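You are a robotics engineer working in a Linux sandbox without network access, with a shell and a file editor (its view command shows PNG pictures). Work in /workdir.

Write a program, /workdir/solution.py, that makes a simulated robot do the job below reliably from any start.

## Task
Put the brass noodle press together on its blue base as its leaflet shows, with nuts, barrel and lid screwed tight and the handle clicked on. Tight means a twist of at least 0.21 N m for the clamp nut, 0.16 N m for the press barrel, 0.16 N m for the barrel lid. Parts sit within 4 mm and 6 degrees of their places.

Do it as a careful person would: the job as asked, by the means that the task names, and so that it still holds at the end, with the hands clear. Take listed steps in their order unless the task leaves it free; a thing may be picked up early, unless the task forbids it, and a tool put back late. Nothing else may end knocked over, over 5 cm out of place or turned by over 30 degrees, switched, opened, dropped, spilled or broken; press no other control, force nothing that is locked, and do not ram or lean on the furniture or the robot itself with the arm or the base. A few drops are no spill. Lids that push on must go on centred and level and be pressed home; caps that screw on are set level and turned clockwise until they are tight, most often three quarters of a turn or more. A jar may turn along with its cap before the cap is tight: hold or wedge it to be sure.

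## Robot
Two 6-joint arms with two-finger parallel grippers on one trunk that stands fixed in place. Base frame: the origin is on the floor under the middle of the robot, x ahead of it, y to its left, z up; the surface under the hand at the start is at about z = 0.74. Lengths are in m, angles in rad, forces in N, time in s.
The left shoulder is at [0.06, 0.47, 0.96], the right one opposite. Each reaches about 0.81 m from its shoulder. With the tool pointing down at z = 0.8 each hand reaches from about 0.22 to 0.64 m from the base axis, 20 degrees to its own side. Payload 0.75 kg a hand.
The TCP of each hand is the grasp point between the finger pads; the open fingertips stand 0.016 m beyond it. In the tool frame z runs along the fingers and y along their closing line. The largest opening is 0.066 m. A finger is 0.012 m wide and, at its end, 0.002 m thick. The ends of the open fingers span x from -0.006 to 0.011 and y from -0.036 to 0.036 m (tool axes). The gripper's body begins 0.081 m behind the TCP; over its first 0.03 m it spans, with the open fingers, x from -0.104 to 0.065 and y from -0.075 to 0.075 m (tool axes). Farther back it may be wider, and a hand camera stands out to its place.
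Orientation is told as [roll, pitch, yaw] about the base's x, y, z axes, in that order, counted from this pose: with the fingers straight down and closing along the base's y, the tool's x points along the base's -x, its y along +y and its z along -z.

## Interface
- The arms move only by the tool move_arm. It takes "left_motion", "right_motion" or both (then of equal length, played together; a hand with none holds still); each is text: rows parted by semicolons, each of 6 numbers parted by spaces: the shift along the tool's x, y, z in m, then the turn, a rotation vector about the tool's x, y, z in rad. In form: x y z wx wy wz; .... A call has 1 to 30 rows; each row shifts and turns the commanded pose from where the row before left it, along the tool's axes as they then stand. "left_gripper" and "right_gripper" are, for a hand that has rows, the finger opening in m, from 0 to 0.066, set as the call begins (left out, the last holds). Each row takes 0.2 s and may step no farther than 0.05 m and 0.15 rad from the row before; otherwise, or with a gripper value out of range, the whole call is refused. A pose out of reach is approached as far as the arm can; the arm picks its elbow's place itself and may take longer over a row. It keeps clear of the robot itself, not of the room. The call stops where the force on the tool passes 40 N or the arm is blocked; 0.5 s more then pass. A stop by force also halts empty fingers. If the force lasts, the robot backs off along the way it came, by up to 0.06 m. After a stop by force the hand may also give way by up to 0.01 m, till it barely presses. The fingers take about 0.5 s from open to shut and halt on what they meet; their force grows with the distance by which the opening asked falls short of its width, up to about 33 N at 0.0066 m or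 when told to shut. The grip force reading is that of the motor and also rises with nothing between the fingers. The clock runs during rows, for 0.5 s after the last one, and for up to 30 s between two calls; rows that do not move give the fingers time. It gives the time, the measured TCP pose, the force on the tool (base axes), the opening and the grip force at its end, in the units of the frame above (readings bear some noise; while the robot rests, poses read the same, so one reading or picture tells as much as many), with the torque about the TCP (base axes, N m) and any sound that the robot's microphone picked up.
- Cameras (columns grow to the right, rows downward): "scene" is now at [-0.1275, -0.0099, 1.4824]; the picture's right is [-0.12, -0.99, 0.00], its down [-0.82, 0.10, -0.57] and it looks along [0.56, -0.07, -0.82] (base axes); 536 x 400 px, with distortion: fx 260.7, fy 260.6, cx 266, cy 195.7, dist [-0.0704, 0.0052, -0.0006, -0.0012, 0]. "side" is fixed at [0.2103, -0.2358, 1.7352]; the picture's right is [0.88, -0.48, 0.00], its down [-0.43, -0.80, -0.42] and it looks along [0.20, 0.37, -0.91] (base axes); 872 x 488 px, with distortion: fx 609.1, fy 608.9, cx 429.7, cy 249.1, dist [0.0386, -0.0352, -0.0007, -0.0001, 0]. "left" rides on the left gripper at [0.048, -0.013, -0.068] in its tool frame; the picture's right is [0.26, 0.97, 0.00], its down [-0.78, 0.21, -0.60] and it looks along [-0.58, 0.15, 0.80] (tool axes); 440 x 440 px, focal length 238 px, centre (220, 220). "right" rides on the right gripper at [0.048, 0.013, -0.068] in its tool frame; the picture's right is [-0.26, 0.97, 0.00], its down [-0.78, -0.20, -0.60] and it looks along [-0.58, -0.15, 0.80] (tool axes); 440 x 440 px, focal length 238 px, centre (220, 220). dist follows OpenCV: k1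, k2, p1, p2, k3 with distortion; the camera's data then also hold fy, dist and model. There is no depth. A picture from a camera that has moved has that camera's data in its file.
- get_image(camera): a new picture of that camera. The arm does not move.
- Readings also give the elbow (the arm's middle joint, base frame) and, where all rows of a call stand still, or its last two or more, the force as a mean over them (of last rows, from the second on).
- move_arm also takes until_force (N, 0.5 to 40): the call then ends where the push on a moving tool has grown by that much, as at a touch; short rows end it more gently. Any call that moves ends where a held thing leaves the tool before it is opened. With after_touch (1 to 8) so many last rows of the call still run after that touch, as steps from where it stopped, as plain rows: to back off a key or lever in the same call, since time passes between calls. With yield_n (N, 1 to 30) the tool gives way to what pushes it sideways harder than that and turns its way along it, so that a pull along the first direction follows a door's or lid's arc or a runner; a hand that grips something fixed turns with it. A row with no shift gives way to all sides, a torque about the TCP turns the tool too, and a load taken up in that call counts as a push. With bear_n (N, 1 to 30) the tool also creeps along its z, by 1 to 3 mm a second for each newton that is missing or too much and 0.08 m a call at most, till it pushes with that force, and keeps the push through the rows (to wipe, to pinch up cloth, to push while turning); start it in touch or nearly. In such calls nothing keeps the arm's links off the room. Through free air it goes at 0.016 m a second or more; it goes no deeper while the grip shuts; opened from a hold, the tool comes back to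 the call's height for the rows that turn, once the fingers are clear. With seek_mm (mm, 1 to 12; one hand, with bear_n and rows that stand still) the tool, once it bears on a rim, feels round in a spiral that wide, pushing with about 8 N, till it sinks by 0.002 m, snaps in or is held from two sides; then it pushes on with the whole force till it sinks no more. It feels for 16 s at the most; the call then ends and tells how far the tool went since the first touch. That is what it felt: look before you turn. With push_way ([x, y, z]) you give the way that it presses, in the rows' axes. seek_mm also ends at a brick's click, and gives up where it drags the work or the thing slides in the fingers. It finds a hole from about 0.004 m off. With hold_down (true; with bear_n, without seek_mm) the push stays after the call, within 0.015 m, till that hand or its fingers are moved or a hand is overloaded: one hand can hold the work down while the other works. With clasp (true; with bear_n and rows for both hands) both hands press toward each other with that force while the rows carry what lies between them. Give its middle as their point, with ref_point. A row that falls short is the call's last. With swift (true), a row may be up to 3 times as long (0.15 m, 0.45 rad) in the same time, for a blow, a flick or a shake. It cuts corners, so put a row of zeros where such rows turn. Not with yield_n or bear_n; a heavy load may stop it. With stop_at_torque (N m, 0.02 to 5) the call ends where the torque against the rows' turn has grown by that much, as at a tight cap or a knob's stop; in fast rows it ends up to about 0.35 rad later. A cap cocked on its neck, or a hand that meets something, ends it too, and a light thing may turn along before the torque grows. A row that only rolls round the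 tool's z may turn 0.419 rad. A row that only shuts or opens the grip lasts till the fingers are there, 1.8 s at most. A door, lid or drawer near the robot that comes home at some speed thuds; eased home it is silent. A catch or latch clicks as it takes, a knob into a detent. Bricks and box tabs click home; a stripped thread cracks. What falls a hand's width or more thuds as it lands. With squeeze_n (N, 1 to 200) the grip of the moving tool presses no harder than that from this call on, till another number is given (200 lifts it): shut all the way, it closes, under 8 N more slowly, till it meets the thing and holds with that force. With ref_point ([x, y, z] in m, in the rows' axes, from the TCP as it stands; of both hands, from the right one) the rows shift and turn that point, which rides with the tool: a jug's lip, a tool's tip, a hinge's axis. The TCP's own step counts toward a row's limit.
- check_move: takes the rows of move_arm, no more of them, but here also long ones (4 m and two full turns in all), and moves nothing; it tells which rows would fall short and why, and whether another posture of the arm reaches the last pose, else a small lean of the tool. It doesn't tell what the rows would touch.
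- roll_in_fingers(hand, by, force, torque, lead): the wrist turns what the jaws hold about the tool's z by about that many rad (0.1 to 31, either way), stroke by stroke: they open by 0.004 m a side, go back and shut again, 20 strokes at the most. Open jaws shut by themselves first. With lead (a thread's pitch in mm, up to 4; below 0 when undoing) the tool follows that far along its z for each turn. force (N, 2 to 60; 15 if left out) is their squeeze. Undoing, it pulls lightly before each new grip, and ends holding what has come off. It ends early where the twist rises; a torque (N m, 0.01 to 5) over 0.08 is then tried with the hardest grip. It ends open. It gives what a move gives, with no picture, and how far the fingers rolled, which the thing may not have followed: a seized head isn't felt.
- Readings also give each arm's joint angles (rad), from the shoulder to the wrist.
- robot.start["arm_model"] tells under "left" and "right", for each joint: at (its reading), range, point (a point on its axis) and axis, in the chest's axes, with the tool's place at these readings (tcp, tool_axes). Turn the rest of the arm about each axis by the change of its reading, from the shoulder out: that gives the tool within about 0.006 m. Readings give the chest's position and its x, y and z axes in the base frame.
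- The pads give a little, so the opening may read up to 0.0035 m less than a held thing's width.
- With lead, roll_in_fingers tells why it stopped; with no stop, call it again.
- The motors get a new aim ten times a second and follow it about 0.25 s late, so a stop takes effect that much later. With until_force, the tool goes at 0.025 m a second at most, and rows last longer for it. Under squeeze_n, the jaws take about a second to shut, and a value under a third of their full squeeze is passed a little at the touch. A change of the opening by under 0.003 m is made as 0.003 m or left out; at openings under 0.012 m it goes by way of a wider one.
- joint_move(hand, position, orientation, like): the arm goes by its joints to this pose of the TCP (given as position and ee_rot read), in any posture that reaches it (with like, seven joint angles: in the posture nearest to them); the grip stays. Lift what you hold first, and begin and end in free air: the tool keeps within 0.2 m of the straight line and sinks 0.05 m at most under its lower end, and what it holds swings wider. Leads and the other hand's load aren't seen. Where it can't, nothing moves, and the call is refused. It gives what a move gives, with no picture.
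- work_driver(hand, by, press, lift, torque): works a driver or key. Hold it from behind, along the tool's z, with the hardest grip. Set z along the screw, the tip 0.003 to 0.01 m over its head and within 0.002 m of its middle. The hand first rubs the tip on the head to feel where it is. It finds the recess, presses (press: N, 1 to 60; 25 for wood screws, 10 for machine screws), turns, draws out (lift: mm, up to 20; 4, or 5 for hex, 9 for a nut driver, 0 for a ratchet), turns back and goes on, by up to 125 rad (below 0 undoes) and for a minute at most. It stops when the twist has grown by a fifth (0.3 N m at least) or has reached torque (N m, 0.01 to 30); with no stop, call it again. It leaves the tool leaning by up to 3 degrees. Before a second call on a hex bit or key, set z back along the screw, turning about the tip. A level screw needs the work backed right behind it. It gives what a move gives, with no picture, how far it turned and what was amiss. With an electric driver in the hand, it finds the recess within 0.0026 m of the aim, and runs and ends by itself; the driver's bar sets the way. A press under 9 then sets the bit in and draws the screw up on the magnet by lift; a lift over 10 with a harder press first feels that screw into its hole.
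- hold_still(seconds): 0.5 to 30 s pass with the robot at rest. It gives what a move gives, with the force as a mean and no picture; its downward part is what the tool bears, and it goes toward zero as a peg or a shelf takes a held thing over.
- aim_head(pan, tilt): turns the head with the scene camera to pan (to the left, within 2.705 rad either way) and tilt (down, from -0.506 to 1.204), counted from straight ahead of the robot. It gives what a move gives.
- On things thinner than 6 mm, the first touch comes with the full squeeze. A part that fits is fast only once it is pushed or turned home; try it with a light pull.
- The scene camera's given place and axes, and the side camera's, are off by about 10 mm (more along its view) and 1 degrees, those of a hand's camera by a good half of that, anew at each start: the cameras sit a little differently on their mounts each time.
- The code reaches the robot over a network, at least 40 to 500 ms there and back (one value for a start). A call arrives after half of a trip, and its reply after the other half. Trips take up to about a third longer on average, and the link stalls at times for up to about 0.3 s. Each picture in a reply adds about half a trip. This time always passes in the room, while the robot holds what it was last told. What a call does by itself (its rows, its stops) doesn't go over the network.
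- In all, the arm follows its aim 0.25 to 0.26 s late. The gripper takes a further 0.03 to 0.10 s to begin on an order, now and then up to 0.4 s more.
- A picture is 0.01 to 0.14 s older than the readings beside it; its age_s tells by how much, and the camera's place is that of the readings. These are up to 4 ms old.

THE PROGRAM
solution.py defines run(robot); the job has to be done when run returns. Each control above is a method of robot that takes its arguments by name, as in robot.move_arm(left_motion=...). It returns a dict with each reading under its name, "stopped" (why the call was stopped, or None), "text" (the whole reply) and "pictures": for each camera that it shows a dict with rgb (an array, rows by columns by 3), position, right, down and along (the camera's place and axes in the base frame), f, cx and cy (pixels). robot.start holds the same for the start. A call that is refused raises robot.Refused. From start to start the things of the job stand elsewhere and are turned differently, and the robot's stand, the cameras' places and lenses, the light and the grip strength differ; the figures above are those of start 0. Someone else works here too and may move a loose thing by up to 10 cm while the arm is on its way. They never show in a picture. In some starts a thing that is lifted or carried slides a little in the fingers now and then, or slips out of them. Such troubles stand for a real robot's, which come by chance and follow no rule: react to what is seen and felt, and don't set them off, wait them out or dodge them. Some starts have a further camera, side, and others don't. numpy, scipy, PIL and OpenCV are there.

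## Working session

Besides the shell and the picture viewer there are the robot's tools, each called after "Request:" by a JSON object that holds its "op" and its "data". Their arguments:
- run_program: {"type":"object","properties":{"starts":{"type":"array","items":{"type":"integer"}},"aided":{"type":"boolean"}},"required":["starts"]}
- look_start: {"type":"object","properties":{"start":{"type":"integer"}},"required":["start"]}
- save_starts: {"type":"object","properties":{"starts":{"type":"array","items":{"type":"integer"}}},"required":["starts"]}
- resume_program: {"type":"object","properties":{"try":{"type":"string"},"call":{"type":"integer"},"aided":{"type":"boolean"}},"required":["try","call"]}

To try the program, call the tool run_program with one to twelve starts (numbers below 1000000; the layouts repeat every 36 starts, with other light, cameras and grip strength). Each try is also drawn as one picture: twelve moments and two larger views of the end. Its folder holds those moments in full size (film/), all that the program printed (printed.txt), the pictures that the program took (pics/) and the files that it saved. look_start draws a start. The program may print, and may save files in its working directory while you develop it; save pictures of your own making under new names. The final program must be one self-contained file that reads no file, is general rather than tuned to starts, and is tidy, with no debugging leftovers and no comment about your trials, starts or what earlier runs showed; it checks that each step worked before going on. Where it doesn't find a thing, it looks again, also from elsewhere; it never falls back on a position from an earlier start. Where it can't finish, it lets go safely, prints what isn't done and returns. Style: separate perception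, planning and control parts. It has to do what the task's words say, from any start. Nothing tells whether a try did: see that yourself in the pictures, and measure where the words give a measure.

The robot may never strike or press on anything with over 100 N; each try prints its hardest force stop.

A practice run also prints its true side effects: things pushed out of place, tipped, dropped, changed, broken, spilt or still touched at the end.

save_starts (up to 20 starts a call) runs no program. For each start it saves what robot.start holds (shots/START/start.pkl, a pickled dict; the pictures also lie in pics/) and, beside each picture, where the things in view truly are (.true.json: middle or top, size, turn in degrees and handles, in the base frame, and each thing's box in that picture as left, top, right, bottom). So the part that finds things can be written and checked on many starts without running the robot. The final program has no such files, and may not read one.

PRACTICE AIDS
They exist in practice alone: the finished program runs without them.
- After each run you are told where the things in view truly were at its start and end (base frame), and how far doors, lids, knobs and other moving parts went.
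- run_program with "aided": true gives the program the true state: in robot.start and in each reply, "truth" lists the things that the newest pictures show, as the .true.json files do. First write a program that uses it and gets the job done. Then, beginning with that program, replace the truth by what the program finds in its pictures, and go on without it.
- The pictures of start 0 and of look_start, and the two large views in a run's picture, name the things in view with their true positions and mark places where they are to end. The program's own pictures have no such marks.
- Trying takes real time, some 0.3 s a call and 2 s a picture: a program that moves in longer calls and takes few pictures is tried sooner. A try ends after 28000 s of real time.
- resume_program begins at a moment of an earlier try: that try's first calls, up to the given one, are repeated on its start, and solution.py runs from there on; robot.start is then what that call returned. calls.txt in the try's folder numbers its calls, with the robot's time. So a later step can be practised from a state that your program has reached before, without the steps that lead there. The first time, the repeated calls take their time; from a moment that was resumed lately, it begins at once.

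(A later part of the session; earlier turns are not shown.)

```bash
cd /workdir; cp final_027.py solution.py; cat src/a_geometry.py src/b_shapes.py
```

```text
"""Puts the brass noodle press together on its base, in the order of its leaflet:
dish, bridge, two clamp nuts, die, barrel, plunger, lid, cross handle.

Perception fits models of the parts' edges to the pictures of the hand cameras. One filter keeps the poses
of all things together with the errors of both arms, so that a part is aimed at its seat as both are seen.
Planning picks the hand, the grasp, the path and any stop on the table for each part.
Control carries these out, checks each step by sight or touch, and does it again where it has not worked.
"""
import contextlib
import copy
import functools
import itertools

import cv2
import numpy as np

MM = 1e-3
DEG = np.pi / 180
TABLE = 0.74
UP = np.array([0.0, 0.0, 1.0])
HANDS = ("left", "right")
UPRIGHT, LYING, FLIPPED = range(3)


class Trouble(Exception):
    """A step did not work as planned."""


# ======================================================================================
# Geometry and kinematics
# ======================================================================================

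def rot(vector):
    return cv2.Rodrigues(np.asarray(vector, float))[0]


def rotvec(R):
    return cv2.Rodrigues(np.ascontiguousarray(R))[0].ravel()


def rot_x(a):
    c, s = np.cos(a), np.sin(a)
    return np.array([[1.0, 0, 0], [0, c, -s], [0, s, c]])


def rot_y(a):
    c, s = np.cos(a), np.sin(a)
    return np.array([[c, 0, s], [0, 1.0, 0], [-s, 0, c]])


def rot_z(a):
    c, s = np.cos(a), np.sin(a)
    return np.array([[c, -s, 0], [s, c, 0], [0, 0, 1.0]])


def pose(R=None, p=(0, 0, 0)):
    T = np.eye(4)
    if R is not None:
        T[:3, :3] = R
    T[:3, 3] = p
    return T


def inverse(T):
    return pose(T[:3, :3].T, -T[:3, :3].T @ T[:3, 3])


def apply(T, points):
    return np.asarray(points) @ T[:3, :3].T + T[:3, 3]


def shifted(T, by):
    return pose(T[:3, :3], T[:3, 3] + by)


def raised(T, by):
    return shifted(T, UP * by)


def withdrawal(tool):
    """The way up from a tool pose that is square to the fingers' closing line."""
    return unit(UP - tool[2, 1] * tool[:3, 1])


def withdrawn(tool, by):
    return shifted(tool, withdrawal(tool) * by)


def spun(T, angle):
    """A pose turned about its own z."""
    return T @ pose(rot_z(angle))


def attitude(T):
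    """UPRIGHT, LYING or FLIPPED, whichever a pose is nearest to."""
    return UPRIGHT if T[2, 2] > 0.7 else FLIPPED if T[2, 2] < -0.7 else LYING


def nudged(T, twist):
    """T turned about its own origin and shifted, both in its parent's axes."""
    return pose(rot(twist[:3]) @ T[:3, :3], T[:3, 3] + twist[3:])


def twist_between(A, B):
    return np.r_[rotvec(B[:3, :3] @ A[:3, :3].T), B[:3, 3] - A[:3, 3]]


def unit(v):
    return v / (np.linalg.norm(v, axis=-1, keepdims=True) + 1e-12)


def norm(v):
    return float(np.linalg.norm(v))


def angle_between(a, b):
    return float(np.arccos(np.clip(unit(a) @ unit(b), -1, 1)))


def turn_onto(a, b):
    """The least rotation that takes direction a onto direction b."""
    return rot(unit(np.cross(a, b)) * angle_between(a, b))


def wrap(angle, period=2 * np.pi):
    return (angle + period / 2) % period - period / 2


def heading(v):
    return float(np.arctan2(v[1], v[0]))


def orthonormal(M):
    u, _, vt = np.linalg.svd(M)
    return u @ vt


TOOL_DOWN = np.diag([-1.0, 1.0, -1.0])
SHOULDER = {"left": np.array([0.06, 0.47, 0.96]), "right": np.array([0.06, -0.47, 0.96])}
MIRROR = {"left": -1.0, "right": 1.0}
UPPER_ARM, UPPER_ARM_BEND, FOREARM, HAND_LENGTH = np.hypot(0.3, 0.06), np.arctan2(0.06, 0.3), 0.3, 0.2
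JOINT_LOW = np.array([-3.0, -1.7, 0.38, -2.6, 0.25, -2.98])
JOINT_HIGH = np.array([3.0, 1.19, 2.9, 2.6, 2.15, 2.98])
OPEN = 0.066
TIP = 0.016


def read_pose(reply, hand):
    roll, pitch, yaw = reply[hand + "_ee_rot"]
    return pose(rot_z(yaw) @ rot_y(pitch) @ rot_x(roll) @ TOOL_DOWN, reply[hand + "_position"])


def arm_links(hand, q):
    """Elbow, wrist and tool pose for six joint angles."""
    m = MIRROR[hand]
    R = rot_z(m * q[0])
    elbow = SHOULDER[hand] + (R @ rot_y(q[1] + UPPER_ARM_BEND))[:, 2] * UPPER_ARM
    R = R @ rot_y(q[1] + q[2])
    wrist = elbow + R[:, 2] * FOREARM
    R = R @ rot_z(m * q[3]) @ rot_y(q[4]) @ rot_z(m * q[5])
    return elbow, wrist, pose(R, wrist + R[:, 2] * HAND_LENGTH)


def forward(hand, q):
    return arm_links(hand, q)[2]


def joints_for(hand, T):
    """Joint angles for a tool pose; beyond reach they are those of the stretched arm."""
    m = MIRROR[hand]
    w = T[:3, 3] - HAND_LENGTH * T[:3, 2] - SHOULDER[hand]
    d = norm(w)
    lean = np.arctan2(np.hypot(w[0], w[1]), w[2])
    upper = lean - np.arccos(np.clip((UPPER_ARM ** 2 + d * d - FOREARM ** 2) / (2 * UPPER_ARM * d), -1, 1))
    fore = lean + np.arccos(np.clip((FOREARM ** 2 + d * d - UPPER_ARM ** 2) / (2 * FOREARM * d), -1, 1))
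    M = (rot_z(heading(w)) @ rot_y(fore)).T @ T[:3, :3]
    return np.array([m * heading(w), upper - UPPER_ARM_BEND, fore - upper + UPPER_ARM_BEND,
                     m * np.arctan2(M[1, 2], M[0, 2]), np.arccos(np.clip(M[2, 2], -1, 1)),
                     m * np.arctan2(M[2, 1], -M[2, 0])])


def within_limits(q, margin=0.0):
    return bool(np.all(q > JOINT_LOW + margin) and np.all(q < JOINT_HIGH - margin))


def gravity_levers(q):
    """Levers of the arm's weight about the shoulder and the elbow."""
    hand = np.sin(q[1] + q[2] + q[4] * np.cos(q[3])) * HAND_LENGTH
    elbow = np.sin(q[1] + q[2]) * FOREARM + 0.5 * hand
    return np.sin(q[1] + UPPER_ARM_BEND) * UPPER_ARM + 0.6 * elbow, elbow


def straight_path(hand, start, goal, step=0.03, turn=0.1):
    """Joint angles along a straight tool path, with the last joint turning evenly."""
    A, B = forward(hand, start), forward(hand, goal)
    swing = angle_between(A[:3, 2], B[:3, 2]) + np.abs(goal - start) @ [0.7, 0, 0, 0.4, 0, 1]
    count = int(np.ceil(max(norm(B[:3, 3] - A[:3, 3]) / step, swing / turn, 1)))
    path = []
    for t in np.arange(1, count) / count:
        axis = A[:3, 2] * (1 - t) + B[:3, 2] * t
        q = joints_for(hand, pose(turn_onto(A[:3, 2], axis) @ A[:3, :3], A[:3, 3] * (1 - t) + B[:3, 3] * t))
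        q[5] = start[5] * (1 - t) + goal[5] * t
        path.append(q)
    return path + [goal]


# ======================================================================================
# Perception: shapes of the things (sizes in mm, origin under the middle, z up)
# ======================================================================================

def slab_interval(origin, ray, low, high):
    ray = np.where(np.abs(ray) < 1e-9, 1e-9, ray)
    a, b = (low - origin) / ray, (high - origin) / ray
    return np.minimum(a, b), np.maximum(a, b)


def cylinder_interval(origin, ray, radius):
    a = (ray[:, :2] ** 2).sum(1) + 1e-12
    b = (origin[:, :2] * ray[:, :2]).sum(1)
    disc = b * b - a * ((origin[:, :2] ** 2).sum(1) - radius ** 2)
    root = np.sqrt(np.maximum(disc, 0))
    return np.where(disc > 0, (-b - root) / a, 9.0), np.where(disc > 0, (-b + root) / a, -9.0)


class Solid:
    """A tube, or a box if `size` holds two half widths; it runs from z0 to z1 in `frame`."""

    def __init__(self, z0, z1, size, bore=0.0, x=0.0, frame=None, outline=1.0):
        self.z0, self.z1, self.bore = z0 * MM, z1 * MM, bore * MM
        self.size = np.asarray(size) * MM
        self.round = self.size.ndim == 0
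        self.frame = pose(p=(x * MM, 0, 0)) if frame is None else frame
        self.back = inverse(self.frame)
        self.outline = outline if self.round else 0.0

    def moved(self, T):
        moved = copy.copy(self)
        moved.frame, moved.back = T @ self.frame, inverse(T @ self.frame)
        return moved

    def hides(self, points, eye, skin=0.25 * MM):
        origin = apply(self.back, points)
        ray = apply(self.back, eye) - origin
        spans = [slab_interval(origin[:, 2], ray[:, 2], self.z0 + skin, self.z1 - skin)]
        if self.round:
            spans.append(cylinder_interval(origin, ray, self.size - skin))
        else:
            spans += [slab_interval(origin[:, i], ray[:, i], skin - self.size[i], self.size[i] - skin)
                      for i in (0, 1)]
        enter = np.maximum(np.max([s[0] for s in spans], 0), 0)
        leave = np.minimum(np.min([s[1] for s in spans], 0), 1)
        hit = enter < leave
        if self.bore:
            bore_in, bore_out = cylinder_interval(origin, ray, self.bore + skin)
            hit &= (bore_in > enter) | (bore_out < leave)
        return hit

    def distance(self, points):
        p = apply(self.back, points)
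        along = np.maximum(self.z0 - p[:, 2], p[:, 2] - self.z1)
        if self.round:
            radial = np.hypot(p[:, 0], p[:, 1])
            gaps = [along, np.maximum(radial - self.size, (self.bore or -1) - radial)]
        else:
            gaps = [along, np.abs(p[:, 0]) - self.size[0], np.abs(p[:, 1]) - self.size[1]]
        return np.linalg.norm(np.maximum(gaps, 0), axis=0) + np.minimum(np.max(gaps, 0), 0)

    def silhouette(self, eye):
        e = apply(self.back, eye)
        spread = np.arccos(min(1.0, self.size / max(np.hypot(e[0], e[1]), 1e-6)))
        sides = []
        for a in (heading(e) - spread, heading(e) + spread):
            x, y = self.size / MM * np.cos(a), self.size / MM * np.sin(a)
            sides.append(line((x, y, self.z0 / MM), (x, y, self.z1 / MM), self.outline))
        return moved_edges(self.frame, np.vstack(sides))


def line(a, b, weight=1.0, spacing=4.0):
    """Edge samples: rows of point, tangent as long as the sample, weight."""
    a, b = np.array(a, float), np.array(b, float)
    n = int(np.clip(norm(b - a) / spacing, 4, 28))
    t = (np.arange(n)[:, None] + 0.5) / n
    return np.c_[(a + (b - a) * t) * MM, np.tile((b - a) / n * MM, (n, 1)), np.full(n, weight)]


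def circle(z, radius, weight=1.0, x=0.0):
    n = int(np.clip(2.5 * radius, 16, 56))
    a = (np.arange(n) + 0.5) * 2 * np.pi / n
    points = np.c_[x + radius * np.cos(a), radius * np.sin(a), np.full(n, z)]
    return np.c_[points * MM, np.c_[-np.sin(a), np.cos(a), 0 * a] * 2 * np.pi * radius / n * MM, np.full(n, weight)]


def rectangle(z, half_x, half_y, weight=1.0):
    corners = [(half_x, half_y, z), (-half_x, half_y, z), (-half_x, -half_y, z), (half_x, -half_y, z)]
    return np.vstack([line(corners[i - 1], corners[i], weight) for i in range(4)])


def moved_edges(T, edges):
    return np.c_[apply(T, edges[:, :3]), edges[:, 3:6] @ T[:3, :3].T, edges[:, 6]]


class Shape:
    """Solids, edges and a patch of known tint. `period` is the turn after which it looks the same (0: any).

    `underside` holds edges that show only from below, and `bulk` the solids that a hand has to keep clear of.
    """

    def __init__(self, solids, edges, tint, patches, radius, height, period=0.0, bulk=None, underside=()):
        self.solids, self.bulk = solids, bulk or solids
        self.fixed_edges, self.underside = np.vstack(edges), list(underside)
        self.tint, self.patch = tint, np.vstack(patches)[:, :3]
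        self.radius, self.height, self.period = radius * MM, height * MM, period
        self.extent = np.hypot(self.radius, self.height / 2)

    def joined(self, others):
        """This shape with others on it, each given with its pose."""
        whole = copy.copy(self)
        whole.solids = self.solids + [s.moved(T) for shape, T in others for s in shape.solids]
        whole.fixed_edges = np.vstack([self.fixed_edges] + [moved_edges(T, shape.fixed_edges) for shape, T in others])
        return whole

    def filling(self):
        """Points within the solids."""
        steps = np.arange(-0.1, 0.14, 0.012)
        grid = np.stack(np.meshgrid(steps, steps, steps), -1).reshape(-1, 3) + (0.004, 0.004, 0.0055)
        return grid[self.distance(grid) < -0.5 * MM]

    @property
    def upside_down(self):
        return pose(rot_y(np.pi), UP * self.height)

    def middle(self, T):
        return apply(T, (0, 0, self.height / 2))

    def outline(self, T):
        return apply(T, self.fixed_edges[:, :3])

    def edges(self, eye):
        silhouettes = [s.silhouette(eye) for s in self.solids if s.outline]
        return np.vstack([self.fixed_edges] + silhouettes + (self.underside if eye[2] < 0 else []))

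    def hides(self, points, eye):
        return np.any([s.hides(points, eye) for s in self.solids], 0)

    def distance(self, points):
        return np.min([s.distance(points) for s in self.bulk], 0)


POST_X = 78.0
HANDLE_BAR = pose(rot_y(np.pi / 2), (0, 0, 20 * MM))
LEAFLET_FACE = pose(rot_x(61 * DEG), (0, -21 * MM, 133.5 * MM))
SHAPES = {
    "base": Shape(
        [Solid(5.5, 15, (99.5, 61.5)), Solid(15, 19.5, 56.7, 53, outline=0)]
        + [Solid(15, 84.7, 8.2, x=x) for x in (-POST_X, POST_X)]
        + [Solid(84.7, 108, 3.9, x=x, outline=0.6) for x in (-POST_X, POST_X)],
        [rectangle(15, 99.5, 61.5), rectangle(6, 99.7, 61.7, 0.5), circle(18, 52.9, 0.6), circle(15, 56.7, 0.4)]
        + [circle(z, r, w, x) for x in (-POST_X, POST_X)
           for z, r, w in ((84.7, 8.3, 1), (15, 8.2, 0.4), (109.2, 3.0, 0.7))],
        "cool", [rectangle(15, 91, 53)], 118, 109, np.pi),
    "dish": Shape(
        [Solid(0, 30, 51.5, 49.5, outline=0.4), Solid(0, 2.5, 51.5, outline=0)],
        [circle(29.5, 52.0), circle(1, 51.2, 0.4)],
        "grey", [circle(3, 25), circle(16, 49)], 52, 30),
    "bridge": Shape(
        [Solid(0, 9, (95, 29), 15), Solid(9, 16.7, 25.3, 21.2, outline=0)],
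        [rectangle(9, 95, 29), rectangle(0, 95, 29, 0.4), circle(9, 4.45, 1, -POST_X), circle(9, 4.45, 1, POST_X),
         circle(9, 14.9), circle(15.3, 21.2, 0.6), circle(16.7, 25.3, 0.6), circle(9, 25.3, 0.4)],
        "grey", [rectangle(9, 66, 22)], 99, 17, np.pi),
    "nut": Shape(
        [Solid(4.5, 15, 14.7, outline=0.5), Solid(0, 15, 8.5, outline=0)],
        [circle(15, 14.75), circle(15, 3.8), circle(4.5, 14.75, 0.4)],
        "grey", [circle(15, 9.5)], 15, 15, bulk=[Solid(0, 15, 14.7)],
        underside=[circle(4.5, 14.75, 0.6), circle(0, 3.8), circle(0, 8.5, 0.4)]),
    "die": Shape(
        [Solid(0, 14.8, 20.4, outline=0.6)],
        [circle(16, 18.9, 0.7), circle(14.8, 20.4), circle(1, 20.3, 0.5)],
        "brass", [circle(16, 8), circle(16, 15)], 20.5, 16),
    "barrel": Shape(
        [Solid(0, 18.6, 29.7, 26, outline=0.7), Solid(10, 18.6, 29.7, 18.2, outline=0), Solid(18.6, 94.5, 22.2, 18.2)],
        [circle(0, 29.7, 0.6), circle(18.6, 29.8), circle(18.6, 22.2, 0.6), circle(94.5, 22.2), circle(94, 18.2)],
        "brass", [circle(18.7, 26), circle(40, 22.3), circle(70, 22.3)], 30, 95),
    "plunger": Shape(
        [Solid(0, 13.5, 17.2, outline=0.6), Solid(13.5, 125.5, 5.4)],
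        [circle(13.5, 17.0), circle(1, 17.2, 0.5), circle(126, 4.5, 0.7)],
        "brass", [circle(13.5, 11.5), circle(7, 17.3)], 17.5, 126),
    "lid": Shape(
        [Solid(0, 19, 27.8, 22.7, outline=0.5), Solid(11.5, 19, 27.8, 6, outline=0)],
        [circle(19, 27.9), circle(19, 6.0), circle(0, 27.9, 0.5)],
        "brass", [circle(19, 13), circle(19, 23)], 28, 19, bulk=[Solid(0, 19, 27.8, 6)],
        underside=[circle(0, 27.9, 0.3), circle(0, 22.7, 0.8), circle(11.5, 6.0), circle(11.5, 22.6, 0.5)]),
    "handle": Shape(
        [Solid(0, 25.2, 14, outline=0.6), Solid(-55, 55, 7.5, frame=HANDLE_BAR)],
        [circle(28, 11.0), circle(25.2, 14.0, 0.7), circle(0, 13.9, 0.4)]
        + [moved_edges(HANDLE_BAR, circle(z, 7.0, 0.6)) for z in (-55, 55)],
        "brass", [circle(28, 6)], 55, 28, np.pi),
    "leaflet": Shape(
        [Solid(-70, 0, (210, 150), frame=LEAFLET_FACE)],
        [moved_edges(LEAFLET_FACE, rectangle(0, 210, 150))],
        "grey", [moved_edges(LEAFLET_FACE, line((-190, -138, 0), (190, -138, 0)))], 270, 265, 2 * np.pi),
    "stand": Shape(
        [Solid(122, 130.5, 97, 76, outline=0)], [circle(130.5, 97), circle(130.5, 76)],
        "grey", [circle(130.5, 87)], 97, 143, bulk=[Solid(0, 143, 97)]),
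    "spreader": Shape(
        [Solid(0, 12, 28, outline=0), Solid(12, 29, 6)], [circle(12, 28), circle(29, 6, 0.6)],
        "grey", [circle(12, 14)], 29, 29),
    "cap": Shape(
        [Solid(0, 16, 14.5, outline=0.5)], [circle(16.5, 13.3), circle(0, 14.7, 0.4)],
        "brass", [circle(16, 7)], 15, 16),
    "knob": Shape(
        [Solid(0, 18, 13.3, outline=0.5)], [circle(18.5, 13), circle(0, 13.3, 0.4)],
        "red", [circle(18, 7)], 14, 18),
}

# How parts rest on the table other than upright.
ON_SIDE = {kind: pose(rot_y(lean * DEG) @ rot_z(spin * DEG), UP * height * MM) for kind, (lean, spin, height) in {
    "nut": (90, 0, 14.5), "die": (90, 0, 20.4), "barrel": (96, 0, 31.6), "plunger": (96, 0, 18.5),
    "lid": (90, 0, 27.8), "handle": (90, 90, 14)}.items()}
ON_TOP = {kind: SHAPES[kind].upside_down for kind in ("nut", "barrel", "lid")}

PINCH = np.array([0.0035, 0.0, 0.0125])


def finger_edges(opening):
    """The outline of both fingers as the hand's camera sees it, in tool axes."""
    y, edges = opening / 2 / MM, []
    for s in (-1, 1):
        edges += [line((-17.3, s * (y + 4.5), -30), (-0.9, s * y, 15), spacing=3),
                  line((0.1, s * y, 16), (7.7, s * y, 16), spacing=3),
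                  line((8.9, s * (y + 3.4), 15), (15.9, s * (y + 17.6), -19), spacing=3)]
    return np.vstack(edges)


def finger_points(opening, side):
    """Points on one finger, in tool axes."""
    z = np.array([16, 11, 5, -2, -10, -19, -29, -40, -51, -62, -73])
    low, high, inner, outer = (np.interp(-z, (-16, 19, 57), v)
                               for v in ((-1, -14, -28), (9, 16, 23), (0, 3.5, 7), (3, 17.5, 29)))
    return np.vstack([np.c_[x, side * (y + opening / 2 / MM), z]
                      for x in (low, (low + high) / 2, high) for y in (inner, outer)]) * MM


def box_points(*spans, spacing=17):
    axes = [np.linspace(low, high, int((high - low) / spacing) + 2) for low, high in spans]
    points = np.stack(np.meshgrid(*axes), -1).reshape(-1, 3)
    return points[np.any((points == points.min(0)) | (points == points.max(0)), 1)] * MM


GRIPPER_BODY = np.vstack([box_points((-30, 18), (-76, 76), (-103, -78)),
                          box_points((-40, 24), (-24, 24), (-210, -100), spacing=25),
                          box_points((32, 65), (-22, 22), (-93, -75)),
                          box_points((-115, -60), (-22, 22), (-142, -98), spacing=23)])


def gripper_points(opening):
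    """Points on the gripper in tool axes, and the room that each needs."""
    fingers = np.vstack([finger_points(opening, side) for side in (-1, 1)])
    room = np.r_[np.interp(fingers[:, 2], (-0.06, TIP), (4 * MM, 0.5 * MM)), np.full(len(GRIPPER_BODY), 7 * MM)]
    return np.vstack([fingers, GRIPPER_BODY]), room
```

```bash
cd /workdir; cat src/c_vision.py
```

```text
# ======================================================================================
# Perception: pictures, and an estimate of where hands and things truly are
# ======================================================================================

EDGE_LEVEL = 0.035
OPPONENT_COLOURS = np.array([[0.33, 0.34, 0.33], [0.8, -0.8, 0], [0.4, 0.4, -0.8]], np.float32)


def sample(image, uv, method=cv2.INTER_LINEAR):
    """Image values at pixel positions of any array shape."""
    flat = np.asarray(uv, np.float32).reshape(-1, 2)
    grid = np.zeros((-(-max(len(flat), 1) // 1024) * 1024, 2), np.float32)
    grid[:len(flat)] = flat
    values = cv2.remap(image, grid.reshape(-1, 1024, 2), None, method)
    return values.reshape(len(grid), -1)[:len(flat)].reshape(uv.shape[:-1] + image.shape[2:])


def edge_tensor(rgb):
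    """Per pixel, the products xx, 2xy, yy of colour gradients relative to the brightness."""
    smooth = cv2.GaussianBlur(rgb.astype(np.float32), (0, 0), 0.7)
    level = cv2.GaussianBlur(smooth.mean(2), (0, 0), 3)[..., None] + 25
    colours = smooth @ OPPONENT_COLOURS.T
    gx, gy = cv2.Scharr(colours, -1, 1, 0) / 32 / level, cv2.Scharr(colours, -1, 0, 1) / 32 / level
    return np.dstack([(gx * gx).sum(2), 2 * (gx * gy).sum(2), (gy * gy).sum(2)])


def across(tensor, normal):
    """Squared edge strength across the given normals."""
    nx, ny = normal[..., 0], normal[..., 1]
    return np.maximum(tensor[..., 0] * nx * nx + tensor[..., 1] * nx * ny + tensor[..., 2] * ny * ny, 0)


class View:
    """One picture with its camera."""

    def __init__(self, picture):
        self.rgb = np.asarray(picture["rgb"])
        self.camera = pose(orthonormal(np.c_[picture["right"], picture["down"], picture["along"]]), picture["position"])
        self.focal = picture["f"]
        self.centre = np.array([picture["cx"], picture["cy"]]) - 0.5
        self.distortion = picture.get("dist")
        self.tensor = edge_tensor(self.rgb)
        self.soft_tensor = cv2.GaussianBlur(self.tensor, (0, 0), 0.9)
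        self.usable = np.zeros(self.rgb.shape[:2], np.uint8)
        self.usable[3:-3, 3:-3] = 1
        self.hand = self.joints = None

    def pixels(self, local):
        ray = local[..., :2] / np.maximum(local[..., 2:], 1e-3)
        if self.distortion is not None:
            r2 = np.minimum((ray * ray).sum(-1, keepdims=True), 3.0)
            ray = ray * (1 + self.distortion[0] * r2 + self.distortion[1] * r2 * r2)
        return np.clip(ray * self.focal + self.centre, -9999, 9999)

    def project(self, points):
        return self.pixels(apply(inverse(self.camera), points))

    def sees(self, uv):
        return sample(self.usable, uv, cv2.INTER_NEAREST) > 0

    def trace(self, points, tangents):
        """Pixels, normals and lengths of edge samples given in the camera's axes."""
        uv = self.pixels(points)
        along = (self.pixels(points + tangents * 0.05) - uv) * 20
        return uv, unit(along[..., ::-1] * (-1, 1)), np.linalg.norm(along, axis=-1)

    def mask(self, points):
        """Leaves out the part of the picture that a convex body covers."""
        local = apply(inverse(self.camera), points)
        local = local[local[:, 2] > 3 * MM]
        if len(local) > 2:
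            hull = cv2.convexHull(np.round(self.pixels(local)).astype(np.int32))
            cv2.fillConvexPoly(self.usable, hull, 0)
            cv2.polylines(self.usable, [hull], True, 0, 7)

    def without(self, edges):
        """A copy of the view in which these edges are blotted out."""
        blot = np.zeros_like(self.usable)
        ends = [np.int32(np.round(self.project(edges[:, :3] + half * edges[:, 3:6]))) for half in (-0.5, 0.5)]
        cv2.polylines(blot, list(np.stack(ends, 1)[self.sees(ends[0]) & self.sees(ends[1])]), False, 1, 3)
        other = copy.copy(self)
        other.usable, other.tensor = self.usable * (1 - blot), self.tensor * (1 - blot)[..., None]
        return other

    def match(self, uv, normals, spread):
        """For each edge sample, the offset to the likeliest edge in the picture and its weight."""
        offsets = np.linspace(-1, 1, 21 if spread < 1.6 else 41) * max(2.5, 2.5 * spread)
        tensor = sample(self.tensor, uv[:, None] + normals[:, None] * offsets[:, None], cv2.INTER_CUBIC)
        power = across(tensor, normals[:, None])
        level = np.sqrt(power)
        left, middle, right = level[:, :-2], level[:, 1:-1], level[:, 2:]
        odds = ((middle >= left) & (middle > right)) * middle ** 2 / (middle ** 2 + EDGE_LEVEL ** 2)
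        odds = odds * np.exp(-0.5 * (offsets[1:-1] / spread) ** 2)
        best = (np.arange(len(uv)), odds.argmax(1))
        fine = (left - right)[best] / (2 * (left - 2 * middle + right)[best] - 1e-9)
        offset = offsets[1:-1][best[1]] + np.clip(fine, -0.5, 0.5) * (offsets[1] - offsets[0])
        return offset, odds[best] ** 2 / (odds.sum(1) + 0.1)

    def support(self, edges, shifts):
        """How well the picture bears out edges at each of many shifts: the sum and its greatest possible value."""
        back = inverse(self.camera)
        local = moved_edges(back, edges)
        _, normals, lengths = self.trace(local[:, :3], local[:, 3:6])
        uv = self.pixels(local[None, :, :3] + (shifts @ back[:3, :3].T)[:, None])
        tensor = sample(self.soft_tensor, uv)
        power = across(tensor, normals)
        power = np.maximum(power - 1.5 * (tensor[..., 0] + tensor[..., 2] - power), 0)
        weights = self.sees(uv) * (np.minimum(lengths, 6) * edges[:, 6])
        return (weights * power / (power + EDGE_LEVEL ** 2)).sum(1), weights.sum(1)


def finger_cutout(views):
    """A picture that is light wherever any view shows something lighter or more colourful than the fingers."""
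    light = np.max([2.0 * view.rgb.max(2) - view.rgb.min(2) for view in views], 0).astype(np.float32)
    light = cv2.GaussianBlur(light, (0, 0), 0.8) / np.median(light[:len(light) // 4])
    return np.dstack([np.interp(light, (0.45, 0.75), (40, 220)).astype(np.float32)] * 3)


class Thing:
    """A thing's pose, kept relative to the table, a hand or another thing.

    It is `missed` while it isn't seen at that pose, and `fallen` if it may then lie any way up.
    """

    def __init__(self, name, block):
        self.name, self.kind, self.block = name, name.split()[0], block
        self.shape = SHAPES[self.kind]
        self.parent, self.local = None, None
        self.match = self.seen = 0.0
        self.missed = self.fallen = False

    @property
    def known(self):
        return self.local is not None and (self.parent is None or self.parent.known)

    @property
    def held(self):
        return isinstance(self.parent, HandModel)

    def pose(self, change=None):
        local = self.local if change is None else nudged(self.local, change[self.block])
        return local if self.parent is None else self.parent.pose(change) @ local

    def unknowns(self):
        own = list(range(self.block.start, self.block.stop))
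        return own + (self.parent.unknowns() if self.parent else [])

    @property
    def place(self):
        return self.pose()[:3, 3]


class HandModel:
    """How a hand and its camera truly lie, given what the motors read.

    Its values: joint offsets (6), give of shoulder and elbow under the arm's weight (2), pose of the
    arm's foot (6), what these leave unexplained near the present posture (6), the camera's mount (6).
    """
    known = True
    LOCAL = slice(14, 20)
    LOCAL_SPREAD = np.r_[[0.25 * DEG] * 3, [1.2 * MM] * 3]
    SPREAD = np.r_[np.array([0.5, 0.8, 0.8, 1.5, 1.8, 3.5]) * DEG, 0.012, 0.02, 0.4 * DEG, 0.4 * DEG, 1e-5,
                   6 * MM, 4 * MM, 5 * MM, LOCAL_SPREAD, [0.5 * DEG] * 3, [7 * MM] * 3]

    def __init__(self, hand, start, block):
        self.name, self.block = hand, block
        self.values = np.zeros(len(self.SPREAD))
        self.joints = self.seen_at = joints_for(hand, read_pose(start, hand))
        self.opening = start[hand + "_width"]
        self.given_mount = inverse(read_pose(start, hand)) @ View(start["pictures"][hand]).camera

    def _values(self, change):
        return self.values if change is None else self.values + change[self.block]

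    def true_pose(self, joints, change=None):
        v = self._values(change)
        q = joints + v[:6]
        q[1:3] += v[6:8] * gravity_levers(joints)
        foot = SHOULDER[self.name]
        T = pose(rot(v[8:11]), foot + v[11:14]) @ shifted(forward(self.name, q), -foot)
        return nudged(T, v[self.LOCAL])

    def joints_to_reach(self, T, rounds=3):
        aim = T
        for _ in range(rounds):
            aim = nudged(aim, twist_between(self.true_pose(joints_for(self.name, aim)), T))
        return joints_for(self.name, aim)

    def pose(self, change=None):
        return self.true_pose(self.joints, change)

    def mount(self, change=None):
        return nudged(self.given_mount, self._values(change)[20:])

    def camera(self, change=None):
        return self.pose(change) @ self.mount(change)

    def unknowns(self):
        return list(range(self.block.start, self.block.stop))


def on_table_spread(shift, turn=0.0):
    return np.maximum([0, 0, turn, shift, shift, 0], 1e-4)


class World:
    """One Kalman filter over both hand models and the poses of all things, fed by edges in pictures."""

    def __init__(self, start, names):
        size = len(HandModel.SPREAD)
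        self.hands = {h: HandModel(h, start, slice(i * size, (i + 1) * size)) for i, h in enumerate(HANDS)}
        self.things = {n: Thing(n, slice(2 * size + 6 * i, 2 * size + 6 * i + 6))
                       for i, n in enumerate(names)}
        self.cov = np.diag(np.r_[HandModel.SPREAD, HandModel.SPREAD, np.zeros(6 * len(names))] ** 2)
        self.table = None

    def __getitem__(self, name):
        return self.things[name]

    def known(self):
        return [t for t in self.things.values() if t.known]

    def put(self, thing, T, spread, parent=None):
        """Starts a thing's estimate anew at world pose T; `spread` is in its parent's axes."""
        thing.parent, thing.missed, thing.fallen = parent, False, False
        thing.local = T.copy() if parent is None else inverse(parent.pose()) @ T
        self.cov[thing.block, :] = self.cov[:, thing.block] = 0
        self.loosen(thing, spread)

    def loosen(self, thing, spread):
        self.cov[thing.block, thing.block] += np.diag(np.asarray(spread) ** 2)

    def jacobian(self, function, unknowns):
        base, J = function(None), np.zeros((6, len(self.cov)))
        for i in set(unknowns):
            change = np.zeros(len(self.cov))
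            change[i] = 1e-4
            J[:, i] = twist_between(base, function(change)) / 1e-4
        return J

    def _age(self, hand):
        """What was learnt near the last posture fades as the arm moves on."""
        keep = np.exp(-0.01 - (norm((hand.joints - hand.seen_at) * (1, 1, 1, 1, 1, 0.4)) / 0.8))
        local = slice(hand.block.start + hand.LOCAL.start, hand.block.start + hand.LOCAL.stop)
        hand.values[hand.LOCAL] *= keep
        self.cov[local, :] *= keep
        self.cov[:, local] *= keep
        self.cov[local, local] += np.diag((1 - keep ** 2) * hand.LOCAL_SPREAD ** 2)
        hand.seen_at = hand.joints

    def _solve(self, info, pull, change):
        gain = np.linalg.solve(np.eye(len(info)) + self.cov @ info, self.cov)
        return gain @ (pull + info @ change), (gain + gain.T) / 2

    def _accept(self, change, cov):
        for hand in self.hands.values():
            hand.values = hand.values + change[hand.block]
        for thing in self.known():
            thing.local = nudged(thing.local, change[thing.block])
        self.cov = cov

    def view_from(self, hand, picture):
        self._age(hand)
        view = View(picture)
        view.camera, view.hand, view.joints = hand.camera(), hand, hand.joints
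        for side in (-1, 1):
            view.mask(apply(hand.pose(), finger_points(hand.opening, side)))
        return view

    def shift_hand(self, view, by):
        """Takes it that the hand of a view lies elsewhere, by about so much."""
        shift = np.array(view.hand.unknowns()[view.hand.LOCAL][3:])
        view.hand.values[shift - view.hand.block.start] += by
        self.cov[shift, shift] += (norm(by) / 2) ** 2
        view.camera = view.hand.camera()

    def refit(self, views, things):
        """Fits things and cameras to earlier pictures once more."""
        for view in views:
            now, view.hand.joints = view.hand.joints, view.joints
            self._age(view.hand)
            self.update(view, things)
            view.hand.joints = now

    def hidden(self, view, points, skip=None, change=None):
        """Which points lie behind known things."""
        hidden = np.zeros(len(points), bool)
        for other in self.known():
            if other is not skip and len(points):
                back = inverse(other.pose(change))
                eye, there = apply(back, view.camera[:3, 3]), apply(back, points)
                off_ray = np.linalg.norm(np.cross(unit(there - eye), eye), axis=1)
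                if off_ray.min() < np.hypot(other.shape.radius, other.shape.height):
                    hidden |= other.shape.hides(there, eye)
        return hidden

    def visible_edges(self, view, shape, T, skip=None, change=None):
        """The edges of a shape at pose T that neither it nor other known things hide, in world axes."""
        eye = apply(inverse(T), view.camera[:3, 3])
        edges = shape.edges(eye)
        edges = moved_edges(T, edges[~shape.hides(edges[:, :3], eye)])
        return edges[~self.hidden(view, edges[:, :3], skip, change)]

    def edges_of(self, view, things):
        return np.vstack([np.zeros((0, 7))] + [self.visible_edges(view, t.shape, t.pose(), t) for t in things])

    @staticmethod
    def _edge_equations(view, edges, origin, spread):
        """Normal equations for the twist of edges about `origin`, their match and their length in view."""
        back = inverse(view.camera)
        local = moved_edges(back, edges)
        uv, normals, lengths = view.trace(local[:, :3], local[:, 3:6])
        keep = view.sees(uv) & (local[:, 2] > 0.02)
        if keep.sum() < 6:
            return np.zeros((6, 6)), np.zeros(6), 0.0, 0.0
        local, edges, uv, normals = local[keep], edges[keep], uv[keep], normals[keep]
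        offset, match = view.match(uv, normals, spread)
        slope = np.c_[normals, -(normals * local[:, :2]).sum(1) / local[:, 2]] * view.focal / local[:, 2:3]
        slope = slope @ back[:3, :3]
        J = np.c_[np.cross(edges[:, :3] - origin, slope), slope]
        share = np.minimum(lengths[keep], 6) * edges[:, 6]
        weights = match * share / 4 / spread ** 2
        return J.T @ (J * weights[:, None]), J.T @ (weights * offset), match @ share / share.sum(), share.sum()

    def _fit(self, view, things, change, spreads):
        hand = view.hand
        camera_twist = self.jacobian(hand.camera, hand.unknowns())
        twists = {}
        for thing in things:
            lever = np.eye(6)
            lever[3:, :3] = np.cross(thing.place - hand.camera()[:3, 3], np.eye(3))
            twists[thing] = self.jacobian(thing.pose, thing.unknowns()) - lever @ camera_twist
        for spread in spreads:
            view.camera = hand.camera(change)
            info, pull = np.zeros_like(self.cov), np.zeros(len(self.cov))
            for thing in things:
                T = thing.pose(change)
                edges = self.visible_edges(view, thing.shape, T, thing, change)
                H, b, thing.match, thing.seen = self._edge_equations(view, edges, T[:3, 3], spread)
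                info += twists[thing].T @ H @ twists[thing]
                pull += twists[thing].T @ b
            change, cov = self._solve(info, pull, change)
        return change, cov

    def update(self, view, things, guesses=(), spread=3.0, least=0.3):
        """Fits things to a picture, starting from `guesses` (thing, pose); returns those that matched."""
        start = np.zeros(len(self.cov))
        for thing, T in guesses:
            parent = np.eye(4) if thing.parent is None else thing.parent.pose(start)
            start[thing.block] = twist_between(thing.local, inverse(parent) @ T)
        spreads = np.r_[np.geomspace(spread, 1.0, 3 + int(2 * spread)), 1.0]
        things = list(things)
        while things:
            change, cov = self._fit(view, things, start, spreads)
            good = [t for t in things if t.match > least and t.seen > 25]
            if all(t in good or t.seen == 0 for t in things):
                self._accept(change, cov)
                things = good
                break
            things = good
        view.camera = view.hand.camera()
        return things

    def fit_freely(self, views, shape, T):
        """The pose near T, leaning as it may, that best fits the edges in some views."""
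        damping = np.diag(np.repeat([1 / (10 * DEG), 1 / (5 * MM)], 3) ** 2)
        for spread in (5, 4, 3, 2, 1.5, 1):
            middle = shape.middle(T)
            equations = [self._edge_equations(v, self.visible_edges(v, shape, T), middle, spread)[:2] for v in views]
            H, b = (sum(terms) for terms in zip(*equations))
            T = nudged(pose(p=middle), np.linalg.solve(H + damping, b)) @ shifted(T, -middle)
        return T

    def calibrate_mount(self, hand, pictures):
        """Finds where the camera sits on its hand from the outline of the open fingers; returns the match."""
        edges, views = finger_edges(hand.opening), [View(picture) for picture in pictures]
        cutout = View(pictures[0] | {"rgb": finger_cutout(views)})
        local = moved_edges(inverse(hand.mount()), edges)
        uv, normals, _ = cutout.trace(local[:, :3], local[:, 3:6])
        middles = np.repeat([half.mean(0) for half in np.split(uv, 2)], len(uv) // 2, 0)
        normals *= np.sign(((uv - middles) * normals).sum(1))[:, None]
        steps = np.arange(-20, 21) * MM
        shifts = np.stack(np.meshgrid(steps, steps, 1.5 * steps[::2]), -1).reshape(-1, 3)
        uv = cutout.pixels(local[None, :, :3] - shifts[:, None])
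        outside, inside = (sample(cutout.rgb[..., 0], np.clip(uv + side * normals, 0, len(cutout.rgb) - 1))
                           for side in (4, -4))
        change = np.zeros(len(self.cov))
        change[hand.block][23:] = hand.mount()[:3, :3] @ shifts[(outside - inside).sum(1).argmax()]
        twist = -self.jacobian(hand.mount, hand.unknowns())
        for spread in (4, 3, 2, 1.5, 1, 1, 1):
            equations = []
            for view in views if spread == 1 else [cutout]:
                view.camera = hand.mount(change)
                equations.append(self._edge_equations(view, edges, view.camera[:3, 3], spread))
            H, b, match, _ = (np.mean(terms, 0) for terms in zip(*equations))
            change, cov = self._solve(4 * twist.T @ H @ twist, 4 * twist.T @ b, change)
        self._accept(change, cov)
        return match

    def search(self, views, shape, T, reach, turn=0.0, skip=None, frame=None):
        """The score and pose that fit best near T, shifted in the xy plane of `frame` and turned about its z."""
        frame = pose(p=shape.middle(T)) if frame is None else frame
        step = max(1.6 * min(norm(v.camera[:3, 3] - frame[:3, 3]) / v.focal for v in views), reach / 32)
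        steps = np.arange(-int(reach / step) - 1, int(reach / step) + 2) * step
        shifts = np.stack(np.meshgrid(steps, steps, [0.0]), -1).reshape(-1, 3) @ frame[:3, :3].T
        count = min(int(turn * max(shape.radius, shape.height / 2) / step / 1.3), 12)
        best = (-1.0, T)
        for angle in np.linspace(-turn, turn, 2 * count + 1) if count else [0.0]:
            turned = spun(frame, angle) @ inverse(frame) @ T
            found, possible = 0.0, 0.0
            for view in views:
                edges = self.visible_edges(view, shape, turned, skip)
                if len(edges):
                    stride = 1 + len(edges) // 150
                    a, b = view.support(edges[::stride], shifts)
                    found, possible = found + a * stride, possible + b * stride
            score = found / (possible + np.max(possible) * 0.1 + 20)
            if np.max(score) > best[0]:
                best = (float(np.max(score)), shifted(turned, shifts[np.argmax(score)]))
        return best
```

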